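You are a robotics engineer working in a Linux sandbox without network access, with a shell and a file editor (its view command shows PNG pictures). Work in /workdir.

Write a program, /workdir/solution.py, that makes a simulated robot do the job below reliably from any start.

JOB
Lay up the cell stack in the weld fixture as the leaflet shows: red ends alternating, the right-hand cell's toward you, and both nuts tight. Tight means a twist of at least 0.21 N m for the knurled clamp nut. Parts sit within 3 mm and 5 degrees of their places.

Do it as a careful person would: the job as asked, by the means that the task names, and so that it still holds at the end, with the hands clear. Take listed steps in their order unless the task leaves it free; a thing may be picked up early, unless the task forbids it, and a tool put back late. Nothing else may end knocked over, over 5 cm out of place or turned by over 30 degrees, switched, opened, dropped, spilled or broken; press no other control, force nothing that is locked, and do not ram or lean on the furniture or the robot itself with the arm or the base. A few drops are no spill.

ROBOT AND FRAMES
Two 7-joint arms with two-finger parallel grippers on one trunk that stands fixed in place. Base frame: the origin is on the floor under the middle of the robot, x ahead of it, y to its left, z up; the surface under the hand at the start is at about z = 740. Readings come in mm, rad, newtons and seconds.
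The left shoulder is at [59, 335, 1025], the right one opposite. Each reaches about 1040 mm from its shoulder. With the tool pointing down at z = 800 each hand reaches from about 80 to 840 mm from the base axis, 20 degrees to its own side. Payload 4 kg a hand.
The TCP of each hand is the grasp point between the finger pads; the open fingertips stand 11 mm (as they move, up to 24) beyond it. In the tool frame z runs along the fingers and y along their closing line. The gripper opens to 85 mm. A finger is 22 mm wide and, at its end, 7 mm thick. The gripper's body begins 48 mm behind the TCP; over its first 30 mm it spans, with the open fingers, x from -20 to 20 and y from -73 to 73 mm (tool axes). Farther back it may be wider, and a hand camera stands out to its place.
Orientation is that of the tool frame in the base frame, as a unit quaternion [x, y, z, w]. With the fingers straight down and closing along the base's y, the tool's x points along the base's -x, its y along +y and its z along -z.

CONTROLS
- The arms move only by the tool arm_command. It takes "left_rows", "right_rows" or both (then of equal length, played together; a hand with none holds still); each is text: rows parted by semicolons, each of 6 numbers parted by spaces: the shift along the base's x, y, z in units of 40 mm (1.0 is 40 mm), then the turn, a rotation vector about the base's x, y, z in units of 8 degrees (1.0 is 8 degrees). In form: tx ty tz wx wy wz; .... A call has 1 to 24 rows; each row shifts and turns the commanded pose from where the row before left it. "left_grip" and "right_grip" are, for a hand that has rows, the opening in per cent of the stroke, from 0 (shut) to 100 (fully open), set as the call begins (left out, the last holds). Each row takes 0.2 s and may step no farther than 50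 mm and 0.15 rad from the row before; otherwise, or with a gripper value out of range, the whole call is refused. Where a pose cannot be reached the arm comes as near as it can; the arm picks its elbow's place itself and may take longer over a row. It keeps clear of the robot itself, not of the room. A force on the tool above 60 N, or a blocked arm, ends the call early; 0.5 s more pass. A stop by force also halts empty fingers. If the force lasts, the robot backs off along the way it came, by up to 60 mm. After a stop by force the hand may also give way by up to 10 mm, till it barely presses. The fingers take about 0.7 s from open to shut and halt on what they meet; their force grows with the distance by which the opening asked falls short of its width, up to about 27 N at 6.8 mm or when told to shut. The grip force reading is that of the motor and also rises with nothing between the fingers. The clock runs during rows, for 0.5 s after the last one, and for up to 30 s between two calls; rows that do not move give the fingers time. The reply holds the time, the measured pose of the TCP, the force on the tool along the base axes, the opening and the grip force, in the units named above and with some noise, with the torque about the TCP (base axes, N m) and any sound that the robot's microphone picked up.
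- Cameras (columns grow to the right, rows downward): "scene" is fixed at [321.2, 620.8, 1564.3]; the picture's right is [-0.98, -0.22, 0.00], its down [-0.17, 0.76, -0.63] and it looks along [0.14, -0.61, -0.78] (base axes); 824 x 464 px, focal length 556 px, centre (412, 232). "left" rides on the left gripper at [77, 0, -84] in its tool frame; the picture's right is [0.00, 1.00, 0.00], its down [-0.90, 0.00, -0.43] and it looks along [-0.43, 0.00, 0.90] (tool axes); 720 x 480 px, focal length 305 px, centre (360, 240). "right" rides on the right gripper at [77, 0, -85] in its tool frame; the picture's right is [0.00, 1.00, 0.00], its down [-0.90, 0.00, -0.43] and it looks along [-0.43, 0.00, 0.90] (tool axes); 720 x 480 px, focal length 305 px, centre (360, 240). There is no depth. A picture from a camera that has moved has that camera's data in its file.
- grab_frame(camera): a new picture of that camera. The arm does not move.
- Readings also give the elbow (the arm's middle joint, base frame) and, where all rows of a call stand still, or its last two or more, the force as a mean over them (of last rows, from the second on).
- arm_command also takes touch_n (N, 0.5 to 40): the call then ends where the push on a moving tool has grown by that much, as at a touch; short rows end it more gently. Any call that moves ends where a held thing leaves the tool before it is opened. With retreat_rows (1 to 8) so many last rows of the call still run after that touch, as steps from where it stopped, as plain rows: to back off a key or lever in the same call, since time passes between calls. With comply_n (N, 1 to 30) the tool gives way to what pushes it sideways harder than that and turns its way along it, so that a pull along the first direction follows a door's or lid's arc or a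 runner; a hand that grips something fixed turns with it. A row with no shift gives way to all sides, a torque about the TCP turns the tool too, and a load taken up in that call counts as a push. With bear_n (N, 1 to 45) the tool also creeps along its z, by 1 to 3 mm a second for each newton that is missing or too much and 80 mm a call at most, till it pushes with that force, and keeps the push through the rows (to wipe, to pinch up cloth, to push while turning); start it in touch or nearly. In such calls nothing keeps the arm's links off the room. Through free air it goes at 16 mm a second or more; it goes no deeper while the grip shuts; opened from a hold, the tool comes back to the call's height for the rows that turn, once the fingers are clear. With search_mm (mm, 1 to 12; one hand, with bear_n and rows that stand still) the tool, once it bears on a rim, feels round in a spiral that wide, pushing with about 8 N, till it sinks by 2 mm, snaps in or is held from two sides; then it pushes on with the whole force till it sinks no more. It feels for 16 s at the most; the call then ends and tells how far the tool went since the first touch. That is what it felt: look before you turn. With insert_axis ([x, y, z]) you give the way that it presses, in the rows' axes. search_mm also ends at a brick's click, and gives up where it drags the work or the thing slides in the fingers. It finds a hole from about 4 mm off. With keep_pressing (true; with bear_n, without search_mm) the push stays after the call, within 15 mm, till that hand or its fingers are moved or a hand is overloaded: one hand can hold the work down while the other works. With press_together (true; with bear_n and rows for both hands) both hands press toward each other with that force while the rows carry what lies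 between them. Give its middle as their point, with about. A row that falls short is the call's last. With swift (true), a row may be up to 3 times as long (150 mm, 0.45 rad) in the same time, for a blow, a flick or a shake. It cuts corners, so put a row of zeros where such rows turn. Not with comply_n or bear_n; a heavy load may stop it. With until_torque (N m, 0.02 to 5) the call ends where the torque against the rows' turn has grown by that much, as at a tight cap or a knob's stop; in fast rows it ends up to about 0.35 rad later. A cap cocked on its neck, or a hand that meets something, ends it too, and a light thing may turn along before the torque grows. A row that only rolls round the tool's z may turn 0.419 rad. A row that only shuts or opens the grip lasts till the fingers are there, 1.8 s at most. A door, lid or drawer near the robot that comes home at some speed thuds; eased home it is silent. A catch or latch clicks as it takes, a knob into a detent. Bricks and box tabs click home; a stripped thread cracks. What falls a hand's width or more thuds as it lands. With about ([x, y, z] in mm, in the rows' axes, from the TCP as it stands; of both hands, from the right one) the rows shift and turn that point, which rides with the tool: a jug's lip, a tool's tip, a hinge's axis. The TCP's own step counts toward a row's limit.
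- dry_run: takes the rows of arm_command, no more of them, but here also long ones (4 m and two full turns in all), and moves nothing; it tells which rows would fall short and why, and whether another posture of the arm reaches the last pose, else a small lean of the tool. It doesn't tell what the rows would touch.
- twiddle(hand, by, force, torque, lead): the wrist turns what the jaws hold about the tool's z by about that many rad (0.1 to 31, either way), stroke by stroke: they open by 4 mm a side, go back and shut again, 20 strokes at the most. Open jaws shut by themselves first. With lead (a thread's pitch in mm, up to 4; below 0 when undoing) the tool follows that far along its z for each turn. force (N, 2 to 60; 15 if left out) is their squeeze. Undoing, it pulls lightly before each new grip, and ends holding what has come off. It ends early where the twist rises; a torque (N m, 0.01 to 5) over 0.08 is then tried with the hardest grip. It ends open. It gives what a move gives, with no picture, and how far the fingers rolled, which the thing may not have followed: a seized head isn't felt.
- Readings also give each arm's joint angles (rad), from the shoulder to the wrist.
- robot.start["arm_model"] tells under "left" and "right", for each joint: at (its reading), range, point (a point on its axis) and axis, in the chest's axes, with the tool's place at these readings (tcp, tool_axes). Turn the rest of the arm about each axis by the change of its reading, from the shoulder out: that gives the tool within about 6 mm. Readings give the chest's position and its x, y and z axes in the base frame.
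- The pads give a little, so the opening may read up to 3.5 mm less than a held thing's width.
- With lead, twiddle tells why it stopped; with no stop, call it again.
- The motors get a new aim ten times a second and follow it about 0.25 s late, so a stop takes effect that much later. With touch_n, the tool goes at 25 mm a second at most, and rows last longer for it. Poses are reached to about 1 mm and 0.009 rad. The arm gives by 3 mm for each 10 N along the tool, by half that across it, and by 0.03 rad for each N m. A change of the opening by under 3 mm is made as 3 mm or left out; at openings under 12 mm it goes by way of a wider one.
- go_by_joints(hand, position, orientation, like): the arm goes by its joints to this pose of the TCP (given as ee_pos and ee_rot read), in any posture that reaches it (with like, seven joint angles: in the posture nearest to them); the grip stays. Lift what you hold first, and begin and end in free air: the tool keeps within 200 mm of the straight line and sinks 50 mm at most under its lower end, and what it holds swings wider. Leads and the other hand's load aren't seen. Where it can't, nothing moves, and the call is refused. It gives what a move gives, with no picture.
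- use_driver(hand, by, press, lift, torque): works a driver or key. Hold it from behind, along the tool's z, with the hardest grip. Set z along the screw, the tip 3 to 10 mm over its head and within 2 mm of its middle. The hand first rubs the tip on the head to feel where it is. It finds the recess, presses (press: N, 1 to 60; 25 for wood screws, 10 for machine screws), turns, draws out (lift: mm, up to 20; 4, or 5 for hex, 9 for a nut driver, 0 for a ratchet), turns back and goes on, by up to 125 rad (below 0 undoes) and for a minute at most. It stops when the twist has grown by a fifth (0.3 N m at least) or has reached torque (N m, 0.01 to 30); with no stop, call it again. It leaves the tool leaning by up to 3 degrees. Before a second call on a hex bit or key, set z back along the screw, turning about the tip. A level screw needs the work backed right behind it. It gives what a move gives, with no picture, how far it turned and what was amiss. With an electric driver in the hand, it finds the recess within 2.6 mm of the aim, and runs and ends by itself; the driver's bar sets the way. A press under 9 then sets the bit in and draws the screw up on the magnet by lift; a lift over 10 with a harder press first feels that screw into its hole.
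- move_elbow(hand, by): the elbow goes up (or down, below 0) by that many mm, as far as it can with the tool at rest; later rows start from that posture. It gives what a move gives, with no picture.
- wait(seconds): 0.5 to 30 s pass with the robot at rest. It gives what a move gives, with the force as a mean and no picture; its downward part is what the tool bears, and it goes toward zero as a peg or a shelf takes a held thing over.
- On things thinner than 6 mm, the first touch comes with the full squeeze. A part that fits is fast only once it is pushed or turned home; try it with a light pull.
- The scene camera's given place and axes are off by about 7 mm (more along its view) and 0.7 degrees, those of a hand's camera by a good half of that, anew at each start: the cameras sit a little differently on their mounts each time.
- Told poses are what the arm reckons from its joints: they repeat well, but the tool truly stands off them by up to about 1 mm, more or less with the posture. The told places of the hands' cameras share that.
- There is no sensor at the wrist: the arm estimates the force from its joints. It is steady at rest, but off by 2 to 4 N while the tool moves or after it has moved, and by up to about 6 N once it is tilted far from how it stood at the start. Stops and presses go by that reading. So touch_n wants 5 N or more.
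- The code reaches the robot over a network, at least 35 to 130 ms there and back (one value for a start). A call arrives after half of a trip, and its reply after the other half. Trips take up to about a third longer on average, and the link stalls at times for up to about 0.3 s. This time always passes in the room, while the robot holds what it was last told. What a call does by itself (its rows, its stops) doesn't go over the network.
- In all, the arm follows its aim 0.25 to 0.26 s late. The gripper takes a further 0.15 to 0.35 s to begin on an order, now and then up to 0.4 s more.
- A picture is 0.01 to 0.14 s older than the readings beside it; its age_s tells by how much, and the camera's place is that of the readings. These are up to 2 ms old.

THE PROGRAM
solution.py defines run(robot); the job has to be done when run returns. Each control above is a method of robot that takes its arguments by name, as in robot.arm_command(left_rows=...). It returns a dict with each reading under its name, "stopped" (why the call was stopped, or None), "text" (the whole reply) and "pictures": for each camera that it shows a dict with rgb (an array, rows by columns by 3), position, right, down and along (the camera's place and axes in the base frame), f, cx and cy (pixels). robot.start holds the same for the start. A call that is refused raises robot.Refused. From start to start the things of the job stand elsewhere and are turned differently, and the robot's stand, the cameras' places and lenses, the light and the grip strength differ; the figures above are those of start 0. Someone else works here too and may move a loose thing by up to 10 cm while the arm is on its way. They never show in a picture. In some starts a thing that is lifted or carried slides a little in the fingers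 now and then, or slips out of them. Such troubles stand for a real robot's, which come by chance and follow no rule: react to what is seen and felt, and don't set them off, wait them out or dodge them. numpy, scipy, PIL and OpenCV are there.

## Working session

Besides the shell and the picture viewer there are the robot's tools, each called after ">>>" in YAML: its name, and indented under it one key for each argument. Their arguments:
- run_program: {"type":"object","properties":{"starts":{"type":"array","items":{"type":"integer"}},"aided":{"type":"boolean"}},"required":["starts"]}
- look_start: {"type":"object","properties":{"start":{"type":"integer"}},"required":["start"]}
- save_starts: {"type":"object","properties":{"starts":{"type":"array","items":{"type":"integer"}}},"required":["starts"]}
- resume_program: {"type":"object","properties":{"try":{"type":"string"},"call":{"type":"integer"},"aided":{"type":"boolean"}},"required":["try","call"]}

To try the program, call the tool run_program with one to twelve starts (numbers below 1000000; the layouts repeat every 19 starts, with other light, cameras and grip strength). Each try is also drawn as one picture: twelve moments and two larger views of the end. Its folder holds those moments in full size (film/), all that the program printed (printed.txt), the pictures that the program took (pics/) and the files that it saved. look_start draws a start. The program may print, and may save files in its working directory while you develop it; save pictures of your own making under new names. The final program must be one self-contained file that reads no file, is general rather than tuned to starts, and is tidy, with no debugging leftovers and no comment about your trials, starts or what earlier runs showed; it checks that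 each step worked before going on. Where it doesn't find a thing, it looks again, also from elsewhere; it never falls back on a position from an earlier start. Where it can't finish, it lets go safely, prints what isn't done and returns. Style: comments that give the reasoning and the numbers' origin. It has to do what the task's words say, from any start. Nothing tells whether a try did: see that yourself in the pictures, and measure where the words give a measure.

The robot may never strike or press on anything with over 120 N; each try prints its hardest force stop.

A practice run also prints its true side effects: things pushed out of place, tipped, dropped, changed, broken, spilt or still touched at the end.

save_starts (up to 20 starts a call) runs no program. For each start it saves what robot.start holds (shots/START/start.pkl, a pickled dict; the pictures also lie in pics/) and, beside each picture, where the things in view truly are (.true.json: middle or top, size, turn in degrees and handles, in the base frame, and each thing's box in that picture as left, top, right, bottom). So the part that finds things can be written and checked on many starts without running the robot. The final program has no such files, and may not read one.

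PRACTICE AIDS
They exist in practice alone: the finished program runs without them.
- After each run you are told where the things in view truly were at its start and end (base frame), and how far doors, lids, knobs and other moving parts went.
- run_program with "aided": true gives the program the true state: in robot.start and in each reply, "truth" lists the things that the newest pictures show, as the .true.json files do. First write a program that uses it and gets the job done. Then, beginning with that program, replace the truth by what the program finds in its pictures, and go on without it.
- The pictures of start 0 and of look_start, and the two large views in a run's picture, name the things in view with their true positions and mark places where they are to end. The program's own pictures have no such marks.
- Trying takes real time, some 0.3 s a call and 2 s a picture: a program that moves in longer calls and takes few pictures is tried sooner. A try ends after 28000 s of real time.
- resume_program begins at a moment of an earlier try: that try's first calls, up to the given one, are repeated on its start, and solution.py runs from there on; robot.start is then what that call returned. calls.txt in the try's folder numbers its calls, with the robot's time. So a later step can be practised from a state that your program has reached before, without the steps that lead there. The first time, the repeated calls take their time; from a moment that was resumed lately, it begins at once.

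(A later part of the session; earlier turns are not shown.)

```bash
cd /workdir && cat dev/dims.py dev/t4.py dev/base.py dev/mont.py dev/v0.py; cat solution.py; cat v/layouts.txt
```

```text
exec(open('p10_core.py').read()); exec(open('p20_shape.py').read())
import pickle
np.set_printoptions(precision=2,suppress=True,linewidth=150)
from v0 import save, grid
class View:
    def __init__(s,d,k):
        p=d['pic']; s.rgb=p['rgb']; s.h=d['hand']; s.f=p['f']; s.c=np.array([p['cx']-.5,p['cy']-.5]); s.d=d
        s.told=np.eye(4); s.told[:3,3]=p['position']; s.told[:3,:3]=Rotation.from_matrix(np.array([p['right'],p['down'],p['along']]).T).as_matrix()
        s.img=cv2.GaussianBlur(s.rgb.astype(np.float32),(0,0),0.7); s.set(k)
        s.tool=np.eye(4); s.tool[:3,3]=d['read'][s.h+'_ee_pos']; s.tool[:3,:3]=Rotation.from_quat(d['read'][s.h+'_ee_rot']).as_matrix()
    def set(s,k): s.camera=s.told@nudge(k); s.back=inv(s.camera)
    def project(s,P):
        q=carry(s.back,P); return s.c+s.f*q[...,:2]/np.maximum(q[...,2:],1)
    def shows(s,P,m):
        uv=s.project(P); return (uv>m).all(-1)&(uv[...,0]<719-m)&(uv[...,1]<479-m)&~((uv[...,1]>285)&(abs(uv[...,0]-360)>95)&(abs(uv[...,0]-360)<150+(uv[...,1]-285)*1.8)&s.mask)
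    mask=True
    def sample(s,uv):
        uv=uv.astype(np.float32); return cv2.remap(s.img,uv[...,0],uv[...,1],cv2.INTER_CUBIC,borderMode=cv2.BORDER_REPLICATE)
def overlay(v,items,zoom=3,pad=15):
    im=cv2.resize(v.rgb,None,fx=zoom,fy=zoom,interpolation=cv2.INTER_CUBIC); A=[]
    for shape,T,others in items:
        e=Edges(v,shape,T,2,others); uv=v.project(carry(T,e.points)); A.append(uv)
        met=(e.strength*np.exp(-.5*((e.found-e.across(v,T)[:,None])/.8)**2)).max(1,initial=0)
        for p,m in zip(uv,met): cv2.circle(im,tuple(np.round(((p+.5)*zoom-.5)*16).astype(int)),22,(0,255,0) if m>.4 else (255,0,255),-1,cv2.LINE_AA,4)
    A=np.concatenate(A)
    if not len(A): return im[:10,:10]
    lo=np.maximum(A.min(0)-pad,0).astype(int)*zoom; hi=(A.max(0)+pad).astype(int)*zoom
    return im[lo[1]:hi[1],lo[0]:hi[0]][::-1,::-1]
def vs(*ims):
    w=max(i.shape[1] for i in ims); return np.vstack([np.pad(i,((0,4),(0,w-i.shape[1]),(0,0))) for i in ims])
def hs(*ims):
    w=max(i.shape[0] for i in ims); return np.hstack([np.pad(i,((0,w-i.shape[0]),(0,4),(0,0))) for i in ims])
K={'right':np.array([2.94,-2.29,-1.05,0.15*.2865,0.62*.2865,-0.25*.2865]),'left':np.array([-2.56,0.21,3.02,0.0,-0.83*.2865,-1.94*.2865])}
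D=[View(d,K[d['hand']]) for d in pickle.load(open('../runs/004_start1/data.pkl','rb'))]
def dimfit(make,p0,T0,views,reaches=(4,3,2,2),free=(2,2,1e-4,1e-4,1e-4,2),sig=2.):
    """fit named sizes; points are followed through a shape rebuilt with the same sampling"""
    names=list(p0); p=np.array([p0[n] for n in names],float); x=np.zeros(6)
    from scipy.optimize import least_squares
    for reach in reaches:
        sh=make(**dict(zip(names,p))); T=T0@nudge(x)
        counts=[]; oe=Shape.edge
        E=[Edges(v,sh,T,reach) for v in views]
        def pts(q,v,T): 
            return make(**dict(zip(names,q))).facing(carry(inv(T),v.camera[:3,3]))[0]
        # derivative of each point by each size, by nearest neighbour
        from scipy.spatial import cKDTree
        dP=[]
        shs=[make(**dict(zip(names,p+1e-4*d))) for d in np.eye(len(p))]
        for v,e in zip(views,E):
            eye=carry(inv(T),v.camera[:3,3]); J=[]
            for s2 in shs:
                Q=s2.facing(eye)[0]; d=(Q[cKDTree(Q).query(e.points)[1]]-e.points)/1e-4 if len(e.points) else e.points; d[np.abs(d).max(1,initial=0)>5]=0; J.append(d)
            dP.append(np.stack(J,-1))
        def ac(z): return np.concatenate([(v.project(carry(T0@nudge(z[:6]),e.points+J@z[6:]))*e.normals).sum(1) for v,e,J in zip(views,E,dP)])
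        z=np.r_[x,0*p]; found=np.concatenate([e.found for e in E]); st=np.concatenate([e.strength for e in E])
        base=ac(z); S=np.stack([(ac(z+d)-base)/.01 for d in .01*np.eye(len(z))],1); sp=np.r_[free,0*p+sig]; step=0*z
        for w in np.geomspace(.6*reach,.6,10):
            miss=found-(base+S@step)[:,None]; like=st*np.exp(-.5*(miss/w)**2); share=like/(like.sum(1,keepdims=True)+.15)
            H=S.T@(S*share.sum(1)[:,None])+np.diag(sp**-2.)
            step+=np.linalg.solve(H,S.T@(share*miss).sum(1)-(z+step)/sp**2)
        x=x+step[:6]; p=p+step[6:]
    sd=np.sqrt(np.diag(np.linalg.inv(H)))[6:]
    T=T0@nudge(x); print(make.__name__,T[:3,3],round(yaw_of(T),2),'met %.2f'%like.max(1).mean(),' '.join('%s=%.2f(%.2f)'%t for t in zip(names,p,sd)))
    return make(**dict(zip(names,p))),T
from dims import *
def fixture(bx,by,bz,sx,sy,sz,sr,cin,cout,cy,cz,cz2,s1,s2,s3,w,py,pr,pz,tr,tz,fz):
    s=Shape(3)
    s.frame(0,0,bz,bx,by); s.solid((-bx,-by,0),(bx,by,bz))
    for a in(-1,1):
        for b in(-1,1): s.ring(a*sx,b*sy,sz,sr)
        s.solid((a*cin,-cy,0),(a*cout,cy,cz))
        s.edge((a*cout,-cy,cz2),(a*cout,cy,cz2),Z,a*X); s.edge((a*cout,-cy,fz),(a*cout,cy,fz),a*X,a*X)
        for b in(-1,1):
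            s.edge((a*cin,b*cy,cz),(a*cout,b*cy,cz),Z,b*Y)
            s.edge((a*cout,b*cy,fz),(a*cout,b*cy,cz),a*X,b*Y)
            for y0,y1 in((w,s1-w),(s1+w,s2),(s3,cy)):
                s.edge((a*cin,b*y0,cz),(a*cin,b*y1,cz),Z,-a*X); s.edge((a*cin,b*y0,fz),(a*cin,b*y1,fz),-a*X,-a*X)
                for y in(y0,y1): s.edge((a*cin,b*y,fz),(a*cin,b*y,cz),-a*X,-a*X)
        s.rod(0,a*py,pr,fz,pz); s.rod(0,a*py,tr,pz,tz); s.ring(0,a*py,pz,pr); s.ring(0,a*py,tz,tr)
    return s
def carrier(hx,hy,z,ex,ey,oy,orad,wx,wh,by,bh,ly,lh,gx,gy,gz,lx,lw,lv,lu):
    s=Shape(3); s.solid((-hx,-hy,0),(hx,hy,z)); s.solid((-gx,-gy,0),(gx,gy,gz)); s.frame(0,0,gz,gx,gy)
    for a in(-1,1):
        s.edge((a*hx,-hy,z),(a*hx,hy,z),Z,Z); s.edge((-ex,a*ey,z),(ex,a*ey,z),Z,Z); s.ring(0,a*oy,z,orad)
        for b in(-1,1): s.edge((b*ex,a*hy,z),(b*hx,a*hy,z),Z,Z); s.edge((b*ex,a*hy,z),(b*ex,a*ey,z),Z,Z)
        s.frame(wx,a*by,z,wh,bh); s.frame(-wx,a*ly,z,wh,lh)
    s.frame(-wx,0,z,wh,bh); s.frame(lx,lv,z,lw,lu)
    return s
def cell(hx,hy,z,tx,th,tw,tz,m,vx,vy):
    s=Shape(3); s.block((-hx,-hy,0),(hx,hy,z)); s.frame(0,0,z,vx,vy)
    for a in(-1,1):
        s.frame(a*tx,0,tz,th,tw); s.solid((a*tx-th,-tw,z),(a*tx+th,tw,tz)); s.edge((a*m,-12,z),(a*m,12,z),Z,Z)
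    return s
def nut(r,z,h,r2,z0):
    s=Shape(2); s.ring(0,0,z,r); s.ring(0,0,z,h); s.rod(0,0,r2,z0,z); return s
def lug(hx,hy,z,r,z1,r2,z2):
    s=Shape(1.5); s.frame(0,0,z,hx,hy); s.rod(0,0,r,z,z1); s.ring(0,0,z2,r2); s.ring(0,0,z1,r); return s
def bridge(hx,hy,z,gx,gy,gz):
    s=Shape(2); s.frame(0,0,z,hx,hy); s.block((-gx,-gy,z),(gx,gy,gz)); return s
if __name__=='__main__':
  V=[D[i] for i in [*range(15),22,23,25,26]]
  sh,T=dimfit(fixture,dict(bx=96,by=116,bz=14,sx=86,sy=106,sz=14.4,sr=4,cin=75,cout=92,cy=81,cz=54,cz2=54,s1=30.7,s2=60.3,s3=69.5,w=2.1,py=96,pr=6.5,pz=104,tr=4,tz=127,fz=14),pose([496.87,-63.95,740]),V)
  A=hs(overlay(D[2],[(sh,T,())],2),overlay(D[6],[(sh,T,())],2))
  sh,T=dimfit(carrier,dict(hx=74,hy=65.5,z=8,ex=15,ey=110,oy=96,orad=5,wx=55,wh=13.2,by=30.3,bh=27.2,ly=45.5,lh=11.7,gx=10,gy=48,gz=26,lx=-31,lw=8.5,lv=-45.5,lu=12),pose([353.7,-331.5,740],-3.2),D[15:19])
  B=[overlay(D[16],[(sh,T,())],2)]
  sh,T=dimfit(cell,dict(hx=74,hy=13,z=91.5,tx=55,th=10,tw=8.5,tz=95,m=24.5,vx=10,vy=5),pose([531,177.5,746]),D[32:36]+[D[27],D[31]])
  B.append(overlay(D[33],[(sh,T,())],3))
  sh,T=dimfit(nut,dict(r=14.5,z=15,h=4.3,r2=15,z0=6),pose([315.5,-96.5,740]),D[22:27])
  C=[overlay(D[i],[(sh,T,())],4) for i in(23,25)]
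  sh,T=dimfit(lug,dict(hx=12,hy=10.5,z=1.5,r=7.5,z1=20,r2=4,z2=22),pose([285.5,-2.5,740],-1),D[22:27])
  C+=[overlay(D[i],[(sh,T,())],4) for i in(22,25)]
  sh,T=dimfit(bridge,dict(hx=12,hy=26,z=1.5,gx=11,gy=7,gz=20),pose([361.5,160,740],17-90),D[36:39]+[D[25]])
  C+=[overlay(D[i],[(sh,T,())],4) for i in(36,38)]
  save('../v/m.png',vs(A,hs(*B),hs(*C)))
import numpy as np, math, pickle
from scipy.spatial.transform import Rotation as Rot
DOWN = Rot.from_quat([0,1,0,0])
def ori(yaw=0, pitch=0, roll=0):
    # pitch>0: fingers lean forward (+x at yaw 0)
    return Rot.from_euler('z',yaw,degrees=True)*Rot.from_euler('y',-pitch,degrees=True)*Rot.from_euler('x',roll,degrees=True)*DOWN
class Arm:
    def __init__(s, robot, hand):
        s.r=robot; s.h=hand; s.last=robot.start
    def get(s,k): return np.array(s.last[s.h+'_'+k])
    @property
    def pos(s): return s.get('ee_pos')
    @property
    def rot(s): return Rot.from_quat(s.get('ee_rot'))
    def move(s,p=None,R=None,grip=None,step=40,astep=0.14,**kw):
        p=s.pos if p is None else np.array(p,float); R=s.rot if R is None else R
        d=p-s.pos; w=(R*s.rot.inv()).as_rotvec()
        n=max(1,math.ceil(np.linalg.norm(d)/step),math.ceil(np.linalg.norm(w)/astep))
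        row=' '.join('%.5f'%v for v in [*(d/n/40),*(np.degrees(w)/n/8)])
        while n>0:
            k=min(n,24); n-=k
            a={s.h+'_rows':';'.join([row]*k)}
            if grip is not None: a[s.h+'_grip']=grip
            s.last=s.r.arm_command(**a,**kw)
            if s.last['stopped']: print('stopped',s.last['stopped']); break
        return s.last
    def shot(s):
        s.last=s.r.grab_frame(camera=s.h) 
        return s.last
import sys
from PIL import Image
# usage: mont.py out cols scale rot files...
out,cols,sc,rot=sys.argv[1],int(sys.argv[2]),float(sys.argv[3]),int(sys.argv[4])
ims=[Image.open(f).convert('RGB').rotate(rot,expand=True) for f in sys.argv[5:]]
ims=[i.resize((int(i.width*sc),int(i.height*sc)),Image.LANCZOS) for i in ims]
w=max(i.width for i in ims);h=max(i.height for i in ims)
W=Image.new('RGB',(w*cols,h*((len(ims)+cols-1)//cols)))
for k,i in enumerate(ims): W.paste(i,((k%cols)*w,(k//cols)*h))
W.save(out)
import numpy as np, cv2, pickle
from scipy.spatial.transform import Rotation as Rot
from scipy.optimize import least_squares
class V:
    def __init__(s,d):
        p=d['pic']; s.rgb=p['rgb']; s.h=d['hand']; s.tag=d['tag']
        s.c0=np.array(p['position'],float); s.R0=Rot.from_matrix(np.array([p['right'],p['down'],p['along']]).T).as_matrix()
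        s.f=p['f']; s.cx=p['cx']; s.cy=p['cy']
        s.tp=np.array(d['read'][s.h+'_ee_pos']); s.tR=Rot.from_quat(d['read'][s.h+'_ee_rot']).as_matrix(); s.q=np.array(d['read'][s.h+'_joint angles'])
        s.set(np.zeros(6))
    def set(s,k):
        s.c=s.c0+s.R0@k[:3]; s.R=s.R0@Rot.from_rotvec(k[3:6]/200).as_matrix()
    def proj(s,P):
        q=(np.asarray(P,float)-s.c)@s.R
        return np.stack([s.cx-.5+s.f*q[...,0]/q[...,2],s.cy-.5+s.f*q[...,1]/q[...,2]],-1)
    def back(s,uv,z):
        uv=np.asarray(uv,float)
        d=np.stack([(uv[...,0]-s.cx+.5)/s.f,(uv[...,1]-s.cy+.5)/s.f,np.ones(uv.shape[:-1])],-1)@s.R.T
        return s.c+d*((z-s.c[2])/d[...,2])[...,None]
    def plane(s,o,a,b,ra,rb,res):
        A=np.arange(ra[0],ra[1],res*np.sign(ra[1]-ra[0])); B=np.arange(rb[0],rb[1],res*np.sign(rb[1]-rb[0]))
        P=np.array(o,float)+A[None,:,None]*np.array(a,float)+B[:,None,None]*np.array(b,float)
        uv=s.proj(P).astype(np.float32)
        return cv2.remap(s.rgb,uv[...,0],uv[...,1],cv2.INTER_CUBIC)
def grid(im,ra,rb,res,step=10):
    im=im.copy(); ov=im.copy()
    for a in range(int(np.ceil(min(ra)/step)*step),int(max(ra))+1,step):
        x=int(round(abs(a-ra[0])/res)); cv2.line(ov,(x,0),(x,im.shape[0]),(255,0,255),1); cv2.putText(im,str(a),(x+2,12),0,0.4,(255,255,0),1); cv2.putText(ov,str(a),(x+2,12),0,0.4,(255,255,0),1)
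    for b in range(int(np.ceil(min(rb)/step)*step),int(max(rb))+1,step):
        y=int(round(abs(b-rb[0])/res)); cv2.line(ov,(0,y),(im.shape[1],y),(255,0,255),1); cv2.putText(im,str(b),(2,y-2),0,0.4,(255,255,0),1); cv2.putText(ov,str(b),(2,y-2),0,0.4,(255,255,0),1)
    return cv2.addWeighted(im,.65,ov,.35,0)
def save(n,im): cv2.imwrite(n,im[...,::-1])
def load(f): return [V(d) for d in pickle.load(open(f,'rb'))]
import numpy as np, math, pickle
from scipy.spatial.transform import Rotation as Rot
DOWN = Rot.from_quat([0,1,0,0])
def ori(yaw=0, pitch=0, roll=0):
    # pitch>0: fingers lean forward (+x at yaw 0)
    return Rot.from_euler('z',yaw,degrees=True)*Rot.from_euler('y',-pitch,degrees=True)*Rot.from_euler('x',roll,degrees=True)*DOWN
class Arm:
    def __init__(s, robot, hand):
        s.r=robot; s.h=hand; s.last=robot.start
    def get(s,k): return np.array(s.last[s.h+'_'+k])
    @property
    def pos(s): return s.get('ee_pos')
    @property
    def rot(s): return Rot.from_quat(s.get('ee_rot'))
    def move(s,p=None,R=None,grip=None,step=40,astep=0.14,**kw):
        p=s.pos if p is None else np.array(p,float); R=s.rot if R is None else R
        d=p-s.pos; w=(R*s.rot.inv()).as_rotvec()
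        n=max(1,math.ceil(np.linalg.norm(d)/step),math.ceil(np.linalg.norm(w)/astep))
        row=' '.join('%.5f'%v for v in [*(d/n/40),*(np.degrees(w)/n/8)])
        while n>0:
            k=min(n,24); n-=k
            a={s.h+'_rows':';'.join([row]*k)}
            if grip is not None: a[s.h+'_grip']=grip
            s.last=s.r.arm_command(**a,**kw)
            if s.last['stopped']: print('stopped',s.last['stopped']); break
        return s.last
    def shot(s):
        s.last=s.r.grab_frame(camera=s.h) 
        return s.last
def run(robot):
    np.set_printoptions(precision=2,suppress=True,linewidth=200)
    R=Arm(robot,'right')
    R.move([450,-200,950],ori(0,0))
    p0=R.pos; r0=R.rot; tot=np.zeros(6)
    def rel(d,n=1,still=0,**kw):
        nonlocal tot
        d=np.array(d,float); row=' '.join('%.6f'%v for v in [*(d[:3]/n/40),*(d[3:]/n/8)])
        t=R.last['t']
        R.last=robot.arm_command(right_rows=';'.join([row]*n+['0 0 0 0 0 0']*still),**kw); tot+=d
        print(d,'err',R.pos-p0-tot[:3],(R.rot*r0.inv()).as_rotvec(degrees=True)-tot[3:],'F',R.get('wrist_force'),'dt %.2f'%(R.last['t']-t),R.last['stopped'])
    for i in range(3): rel([0]*6)
    for i in range(5): rel([0,.3,0,0,0,0])
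    for i in range(3): rel([0,-.3,0,0,0,0])
    for i in range(4): rel([0,0,0,0,0,.15])
    for i in range(3): rel([0,0,0,0,0,-.2])
    for i in range(3): rel([0,0,0,.15,0,0])
    for i in range(3): rel([0,0,0,-.15,0,0])
    for i in range(3): rel([.5,0,0,0,0,0])
    for i in range(2):
        rel([0,100,0,0,0,0],3); rel([0]*6); rel([0,-100,0,0,0,0],3,2); rel([0]*6)
    rel([0,0,-50,0,0,0],10); rel([0,0,50,0,0,0],10)
    rel([0,0,-5,0,0,0],1);rel([0,0,-5,0,0,0],1);rel([0,0,-5,0,0,0],1)
    R.move([390,-170,800],ori(0,0),grip=0); print(R.pos,R.get('width'))
    for g in (0,10,20,30,25,50,100,15):
        t=R.last['t']; R.last=robot.arm_command(right_rows='0 0 0 0 0 0',right_grip=g); print(g,R.get('width'),R.get('finger_force'),R.last['t']-t)
    p0=R.pos; tot[:]=0
    rel([0,0,-45,0,0,0],20,touch_n=5); print(R.pos,R.last['text'])
    rel([0]*6,3); print(R.pos)
    rel([0,0,10,0,0,0],2);print(R.pos)
    rel([0,0,-15,0,0,0],15,touch_n=8);print(R.pos)
    rel([0]*6,3); print(R.pos)
    rel([0,0,-2,0,0,0],2,3);print(R.pos)
    rel([0,0,-2,0,0,0],2,3);print(R.pos)
    rel([0,0,20,0,0,0],2);print(R.pos)
0 [496.2, 221.0, 1058.3] [504.6, -201.4, 1042.2] [0.1, -0.0, 1024.8] [0.0, 1.0, 0.0, 0.0] [556, 305, 305]
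     black pole lug (503,74,751|20)
     bridge busbar (411,274,750|-160) (417,140,750|-61) (610,348,750|39)
     busbar carrier (460,-378,753|-84)
     insulating sep (642,-414,786|-90) (642,-376,786|-90) (642,-334,786|-90)
     knurled clamp  (446,-43,748|-20)
     pressure plate (642,-455,788|-90) (642,-295,788|-90)
     prismatic cell (632,68,793|-90) (632,126,793|-90) (632,184,793|-90) (632,242,793|-90)
     red pole lug (395,17,751|-57)
1 [438.7, 137.5, 1111.4] [409.1, -210.1, 1090.6] [0.1, -0.0, 1024.9] [0.001, 1.0, 0.001, 0.0] [637, 305, 305]
     black pole lug (286,-4,751|89)
     bridge busbar (349,101,750|25) (362,159,750|17) (373,255,750|132)
     busbar carrier (354,-333,753|-93)
     insulating sep (542,-364,786|-90) (542,-326,786|-90) (542,-284,786|-90)
     knurled clamp  (316,-98,748|169)
     pressure plate (542,-405,788|-90) (542,-245,788|-90)
     prismatic cell (532,118,793|-90) (532,176,793|-90) (532,234,793|-90) (554,355,792|-24)
     red pole lug (283,212,751|40)
2 [426.6, 171.4, 1083.8] [460.1, -289.8, 1101.6] [-0.1, -0.1, 1024.6] [-0.001, 1.0, 0.0, 0.0] [492, 305, 305]
     black pole lug (497,201,751|-24)
     bridge busbar (466,41,750|85) (524,96,750|-120) (786,-96,750|145)
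     busbar carrier (495,-438,753|-102)
     insulating sep (692,-363,786|-90) (692,-326,786|-90) (692,-283,786|-90)
     knurled clamp  (515,-36,748|-140)
     pressure plate (692,-405,788|-90) (692,-245,788|-90)
     prismatic cell (600,392,787|-77) (667,74,787|-90) (682,176,793|-90) (682,234,793|-90)
     red pole lug (455,125,751|-40)
3 [429.6, 163.2, 1088.6] [457.6, -293.2, 1037.5] [-0.0, -0.0, 1024.9] [-0.001, 1.0, 0.0, 0.001] [546, 305, 305]
     black pole lug (510,81,751|120)
     bridge busbar (405,129,750|-77) (406,59,750|169) (488,216,750|20)
     busbar carrier (466,-401,753|-89)
     insulating sep (642,-414,786|-90) (642,-376,786|-90) (642,-334,786|-90)
     knurled clamp  (434,-60,748|-125)
     pressure plate (642,-455,788|-90) (642,-295,788|-90)
     prismatic cell (632,68,793|-90) (632,126,793|-90) (632,184,793|-90) (653,319,791|174)
     red pole lug (707,10,751|-170)
4 [430.9, 160.2, 1141.5] [506.6, -309.8, 1040.6] [-0.1, -0.0, 1024.7] [-0.003, 1.0, -0.002, -0.002] [491, 305, 305]
     black pole lug (504,-24,751|51)
     bridge busbar (455,164,750|122) (524,54,750|-173) (547,159,750|-145)
     busbar carrier (502,-409,753|-85)
     insulating sep (692,-413,786|-90) (692,-376,786|-90) (692,-333,786|-90)
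     knurled clamp  (472,-123,748|51)
     pressure plate (692,-455,788|-90) (692,-295,788|-90)
     prismatic cell (648,380,787|-139) (682,68,793|-90) (682,126,793|-90) (682,184,793|-90)
     red pole lug (441,-48,751|-123)
5 [446.3, 109.9, 1108.4] [419.6, -345.7, 1129.8] [-0.1, -0.1, 1024.8] [0.0, 1.0, 0.0, 0.0] [591, 305, 305]
     black pole lug (371,43,751|101)
     bridge busbar (362,-94,750|-87) (437,-6,750|-115) (443,142,750|-132)
     busbar carrier (392,-420,753|-90)
     insulating sep (592,-464,786|-90) (592,-426,786|-90) (592,-384,786|-90)
     knurled clamp  (358,-31,748|-91)
     pressure plate (592,-505,788|-90) (592,-345,788|-90)
     prismatic cell (582,18,793|-90) (582,76,793|-90) (582,134,793|-90) (582,192,793|-90)
     red pole lug (708,-113,751|-172)
6 [453.7, 72.9, 1071.8] [453.2, -300.6, 1111.7] [0.1, 0.1, 1024.7] [0.0, 1.0, 0.0, -0.001] [623, 305, 305]
     black pole lug (489,76,751|-57)
     bridge busbar (415,47,750|80) (425,140,750|54) (516,317,750|21)
     busbar carrier (453,-431,753|-85)
     insulating sep (642,-414,786|-90) (642,-376,786|-90) (642,-334,786|-90)
     knurled clamp  (376,-131,748|74)
     pressure plate (642,-455,788|-90) (642,-295,788|-90)
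     prismatic cell (632,68,793|-90) (632,126,793|-90) (632,184,793|-90) (632,242,793|-90)
     red pole lug (406,-56,751|-80)
7 [437.5, 141.4, 1100.3] [426.3, -172.5, 1112.8] [0.0, -0.0, 1024.8] [0.0, 1.0, 0.0, 0.0] [514, 305, 305]
     black pole lug (498,296,751|-75)
     bridge busbar (420,48,750|-71) (447,222,750|-158) (680,390,750|-103)
     busbar carrier (498,-336,753|-87)
     insulating sep (692,-363,786|-90) (692,-326,786|-90) (692,-283,786|-90)
     knurled clamp  (521,-4,748|167)
     pressure plate (692,-405,788|-90) (692,-245,788|-90)
     prismatic cell (682,118,793|-90) (682,176,793|-90) (682,234,793|-90) (780,345,787|3)
     red pole lug (501,121,751|79)
8 [432.0, 155.2, 1136.0] [397.8, -231.0, 1117.0] [0.0, -0.1, 1024.7] [0.001, 1.0, -0.001, 0.0] [524, 305, 305]
     black pole lug (546,97,751|38)
     bridge busbar (486,121,750|39) (489,-81,750|-24) (768,57,750|-110)
     busbar carrier (501,-356,753|87)
     insulating sep (692,-363,786|-90) (692,-326,786|-90) (692,-283,786|-90)
     knurled clamp  (476,48,748|-4)
     pressure plate (692,-405,788|-90) (692,-245,788|-90)
     prismatic cell (682,118,793|-90) (682,176,793|-90) (682,234,793|-90) (877,253,787|88)
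     red pole lug (427,181,751|-84)
9 [421.5, 183.1, 1110.4] [484.2, -247.1, 1066.6] [0.1, 0.0, 1024.7] [0.001, 1.0, 0.001, 0.001] [637, 305, 305]
     black pole lug (438,214,751|68)
     bridge busbar (396,4,750|94) (420,119,750|86) (426,340,750|-16)
     busbar carrier (461,-317,753|-93)
     insulating sep (642,-314,786|-90) (642,-276,786|-90) (642,-234,786|-90)
     knurled clamp  (483,-58,748|60)
     pressure plate (642,-355,788|-90) (642,-195,788|-90)
     prismatic cell (632,226,793|-90) (632,284,793|-90) (664,457,753|122) (675,118,787|-90)
     red pole lug (424,-150,751|91)
10 [419.0, 189.1, 1072.0] [465.7, -280.1, 1047.8] [0.0, 0.1, 1024.7] [0.0, 1.0, 0.0, 0.0] [536, 305, 305]
     black pole lug (390,43,751|-178)
     bridge busbar (383,102,750|43) (409,332,750|128) (456,231,750|-58)
     busbar carrier (407,-334,753|-94)
     insulating sep (592,-364,786|-90) (592,-326,786|-90) (592,-284,786|-90)
     knurled clamp  (374,-63,748|156)
     pressure plate (592,-405,788|-90) (592,-245,788|-90)
     prismatic cell (556,338,792|-127) (582,118,793|-90) (582,176,793|-90) (582,234,793|-90)
     red pole lug (398,210,751|-64)
11 [419.7, 187.5, 1111.6] [446.5, -109.3, 1062.3] [-0.1, -0.3, 1024.9] [0.0, 1.0, -0.001, 0.001] [454, 305, 305]
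     black pole lug (567,157,751|94)
     bridge busbar (455,408,750|163) (488,111,750|165) (520,459,750|75)
     busbar carrier (513,-312,753|91)
     insulating sep (692,-314,786|-90) (692,-276,786|-90) (692,-234,786|-90)
     knurled clamp  (477,-32,748|78)
     pressure plate (692,-355,788|-90) (692,-195,788|-90)
     prismatic cell (682,168,793|-90) (682,226,793|-90) (682,284,793|-90) (682,342,793|-90)
     red pole lug (478,199,751|-55)
12 [412.3, 204.6, 1100.9] [370.6, -65.1, 1141.2] [0.1, 0.1, 1024.8] [0.0, 1.0, 0.001, 0.001] [556, 305, 305]
     black pole lug (372,228,751|-65)
     bridge busbar (353,327,750|111) (431,313,750|14) (491,472,750|-93)
     busbar carrier (409,-266,753|-86)
     insulating sep (592,-314,786|-90) (592,-276,786|-90) (592,-234,786|-90)
     knurled clamp  (361,15,748|160)
     pressure plate (592,-355,788|-90) (592,-195,788|-90)
     prismatic cell (582,168,793|-90) (582,226,793|-90) (582,284,793|-90) (688,413,787|60)
     red pole lug (472,210,751|58)
13 [447.5, 104.5, 1036.0] [407.2, -214.6, 1088.8] [-0.1, -0.3, 1024.8] [0.0, 1.0, 0.0, 0.0] [458, 305, 305]
     black pole lug (735,22,751|18)
     bridge busbar (383,-149,750|154) (458,385,750|-148) (490,245,750|57)
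     busbar carrier (412,-383,753|100)
     insulating sep (642,-364,786|-90) (642,-326,786|-90) (642,-284,786|-90)
     knurled clamp  (401,6,748|-179)
     pressure plate (642,-405,788|-90) (642,-245,788|-90)
     prismatic cell (632,118,793|-90) (632,176,793|-90) (632,234,793|-90) (802,251,787|-119)
     red pole lug (441,-232,751|6)
14 [368.1, 77.8, 1133.0] [453.4, -301.6, 1079.6] [0.1, -0.1, 1024.8] [0.0, 1.0, 0.0, 0.0] [575, 305, 305]
     black pole lug (424,215,751|-22)
     bridge busbar (348,70,750|-126) (419,119,750|35) (702,383,750|176)
     busbar carrier (416,-391,753|-91)
     insulating sep (592,-364,786|-90) (592,-326,786|-90) (592,-284,786|-90)
     knurled clamp  (381,-84,748|112)
     pressure plate (592,-405,788|-90) (592,-245,788|-90)
     prismatic cell (394,267,787|-91) (582,118,793|-90) (582,176,793|-90) (582,234,793|-90)
     red pole lug (404,-9,751|-177)
15 [440.2, 320.0, 1071.9] [374.1, -42.9, 1091.3] [-0.1, 0.2, 1024.7] [-0.001, 1.0, -0.001, 0.0] [545, 305, 305]
     black pole lug (590,94,751|86)
     bridge busbar (274,140,750|134) (291,248,750|113) (332,370,750|-1)
     busbar carrier (312,-161,753|94)
     insulating sep (492,-264,786|-90) (492,-226,786|-90) (492,-184,786|-90)
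     knurled clamp  (326,46,748|-22)
     pressure plate (492,-305,788|-90) (492,-145,788|-90)
     prismatic cell (482,218,793|-90) (482,276,793|-90) (482,334,793|-90) (510,474,791|-15)
     red pole lug (359,297,751|-10)
16 [421.3, 183.9, 1074.7] [434.2, -150.7, 1135.0] [0.1, -0.1, 1024.7] [0.0, 1.0, 0.0, 0.0] [542, 305, 305]
     black pole lug (707,-75,751|20)
     bridge busbar (363,132,750|75) (456,319,750|104) (677,350,750|119)
     busbar carrier (403,-344,753|-92)
     insulating sep (592,-364,786|-90) (592,-326,786|-90) (592,-284,786|-90)
     knurled clamp  (372,-29,748|78)
     pressure plate (592,-405,788|-90) (592,-245,788|-90)
     prismatic cell (582,118,793|-90) (582,176,793|-90) (582,234,793|-90) (582,292,793|-90)
     red pole lug (356,-153,751|103)
17 [451.8, 86.6, 1091.7] [454.3, -298.4, 1088.3] [0.1, 0.0, 1024.8] [-0.001, 1.0, 0.001, 0.0] [637, 305, 305]
     black pole lug (616,66,751|14)
     bridge busbar (249,58,750|82) (299,175,750|-67) (343,17,750|66)
     busbar carrier (289,-408,753|-91)
     insulating sep (492,-464,786|-90) (492,-426,786|-90) (492,-384,786|-90)
     knurled clamp  (287,-130,748|-161)
     pressure plate (492,-505,788|-90) (492,-345,788|-90)
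     prismatic cell (426,279,787|-64) (482,18,793|-90) (482,76,793|-90) (482,134,793|-90)
     red pole lug (599,-167,751|68)
18 [434.5, 149.1, 1110.9] [408.6, -210.9, 1140.1] [0.1, 0.0, 1024.7] [0.0, 1.0, 0.0, 0.0] [637, 305, 305]
     black pole lug (289,191,751|98)
     bridge busbar (337,-65,750|83) (406,178,750|171) (646,360,750|66)
     busbar carrier (347,-301,753|-90)
     insulating sep (542,-364,786|-90) (542,-326,786|-90) (542,-284,786|-90)
     knurled clamp  (322,66,748|-62)
     pressure plate (542,-405,788|-90) (542,-245,788|-90)
     prismatic cell (417,407,787|-127) (532,118,793|-90) (532,176,793|-90) (532,234,793|-90)
     red pole lug (359,233,751|20)
```

View /workdir/start0/pics/000_scene.png

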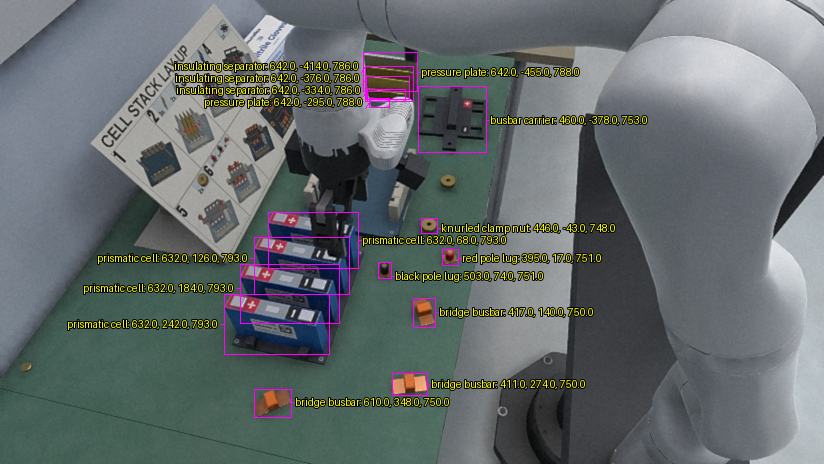

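View /workdir/v/leaf.png

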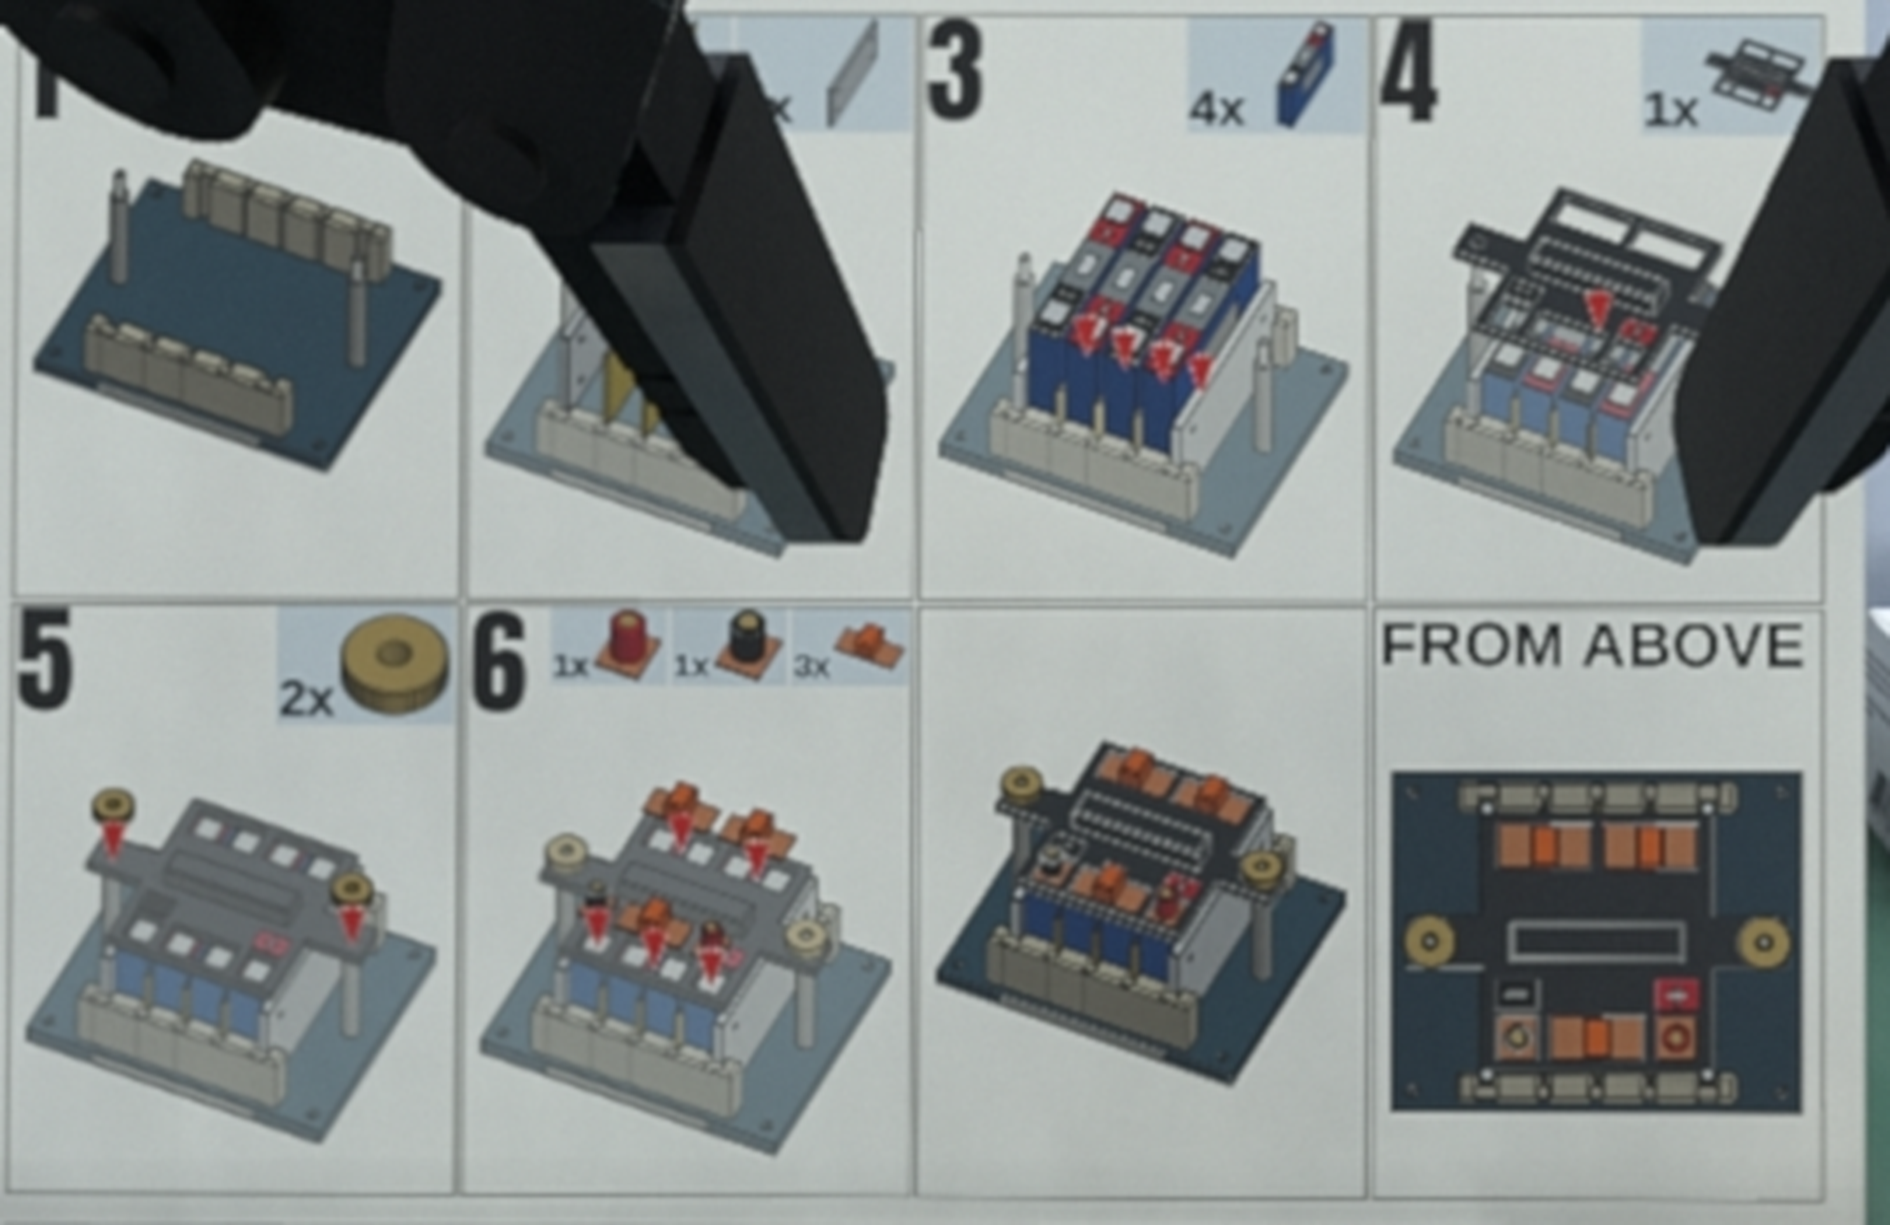

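```bash
cd /workdir && cat dev/e2.py && python3 dev/mont.py v/m.png 3 0.85 180 v/d0.png v/d2.png v/d6.png v/d16.png v/d19.png v/d20.png v/d23.png v/d27.png v/d33.png && cat shots/9/*right*.true.json | head -c 2500; ls shots/9 shots/9/*
```

```text
def run(robot):
    R=Arm(robot,'right'); L=Arm(robot,'left')
    data=[]
    def snap(A,tag,other=None):
        A.last=robot.arm_command(**{A.h+'_rows':'0 0 0 0 0 0'})
        pic=robot.grab_frame(camera=A.h)['pictures'][A.h]
        data.append(dict(tag=tag,hand=A.h,pic=pic,read={k:v for k,v in A.last.items() if k not in('pictures','text')}))
        print(tag,A.pos,A.get('joint angles'))
    def look(A,tgt,yaw,lean,dist,tag,up=10):
        o=ori(yaw,lean)
        a=np.radians(25.6-up); d=o.apply([-np.sin(a),0,np.cos(a)])
        p=np.array(tgt)-d*dist-o.apply([77,0,-84])
        assert p[2]>790
        # turn in steps so that the wrist unwinds the same way
        while abs(yaw-A.yaw)>100:
            A.yaw+=np.sign(yaw-A.yaw)*90
            A.move([*A.pos[:2],max(A.pos[2],950)],ori(A.yaw,0))
        A.yaw=yaw
        A.move(p,o); snap(A,tag)
    R.yaw=L.yaw=0
    print(robot.dry_run(right_rows='10 0 0 0 0 0; 0 0 0 0 0 10')['text'])
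    print(robot.dry_run(right_rows='1 0 0 0 0 0; 0 0 0 0 0 -20'))
    L.move([400,330,1050])
    F=[522,-60,770]
    for yaw,lean,dist in [(0,0,330),(0,-15,260),(0,20,290),(30,10,270),(-45,0,270),(-90,0,270),(-90,-15,250),(-135,0,270),(-180,0,270),(-180,-15,300),(-225,0,270),(-270,0,270)]:
        look(R,F,yaw,lean,dist,'fix')
    look(R,[522,-60,790],-180,-15,240,'fix')
    look(R,[600,-60,790],0,0,200,'comb')
    look(R,[600,-60,790],0,-15,180,'comb')
    for yaw,lean,dist in [(0,-15,230),(0,10,230),(-90,0,230),(-180,0,250)]:
        look(R,[354,-333,750],yaw,lean,dist,'carrier')
    look(R,[542,-325,800],-180,-10,250,'plates')
    look(R,[542,-325,800],-90,0,250,'plates')
    look(R,[542,-325,800],0,0,250,'plates')
    R.move([400,-200,950],ori(0,0))
    look(R,[316,-98,750],0,-10,150,'nut')
    look(R,[316,-98,750],0,20,160,'nut')
    look(R,[286,-4,750],0,-10,150,'lug')
    look(R,[286,-4,750],0,20,160,'lug')
    look(R,[286,-4,750],-90,10,160,'lug')
    R.move([380,-300,1000],ori(0,0))
    for yaw,lean,dist in [(0,0,330),(0,20,290),(-90,0,270),(-180,0,270),(-270,0,270)]:
        look(L,F,yaw,lean,dist,'fix')
    for yaw,lean,dist in [(-180,0,220),(-90,0,220),(0,0,220),(0,-15,200)]:
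        look(L,[532,176,840],yaw,lean,dist,'cell')
    L.move([360,160,950],ori(0,0))
    for yaw,lean,dist in [(0,-10,150),(0,20,160),(-90,0,160)]:
        look(L,[362,170,750],yaw,lean,dist,'bridge')
    L.move([400,150,1000],ori(0,0))
    # the left camera looks at the right gripper from the side
    R.move([480,-100,1000],ori(-90,0))
    L.move([480,130,1000],ori(-90,0)); L.move([480,110,1010],ori(-90,55))
    snap(L,'grip')
    R.move(grip=30); R.move(grip=30); R.move(grip=30); snap(L,'grip')
    R.move(grip=0); R.move(grip=0); snap(L,'grip')
    R.move(R=ori(0,0)); snap(L,'grip')
    R.move(R=ori(-90,0));R.move(R=ori(-180,0)); snap(L,'grip')
    pickle.dump(data,open('data.pkl','wb'))
shots/9/start.pkl

shots/9:
pics
start.pkl

shots/9/pics:
000_left.json
000_left.png
000_left.true.json
000_right.json
000_right.png
000_right.true.json
000_scene.json
000_scene.png
000_scene.true.jsoncat: 'shots/9/*right*.true.json': No such file or directory
```

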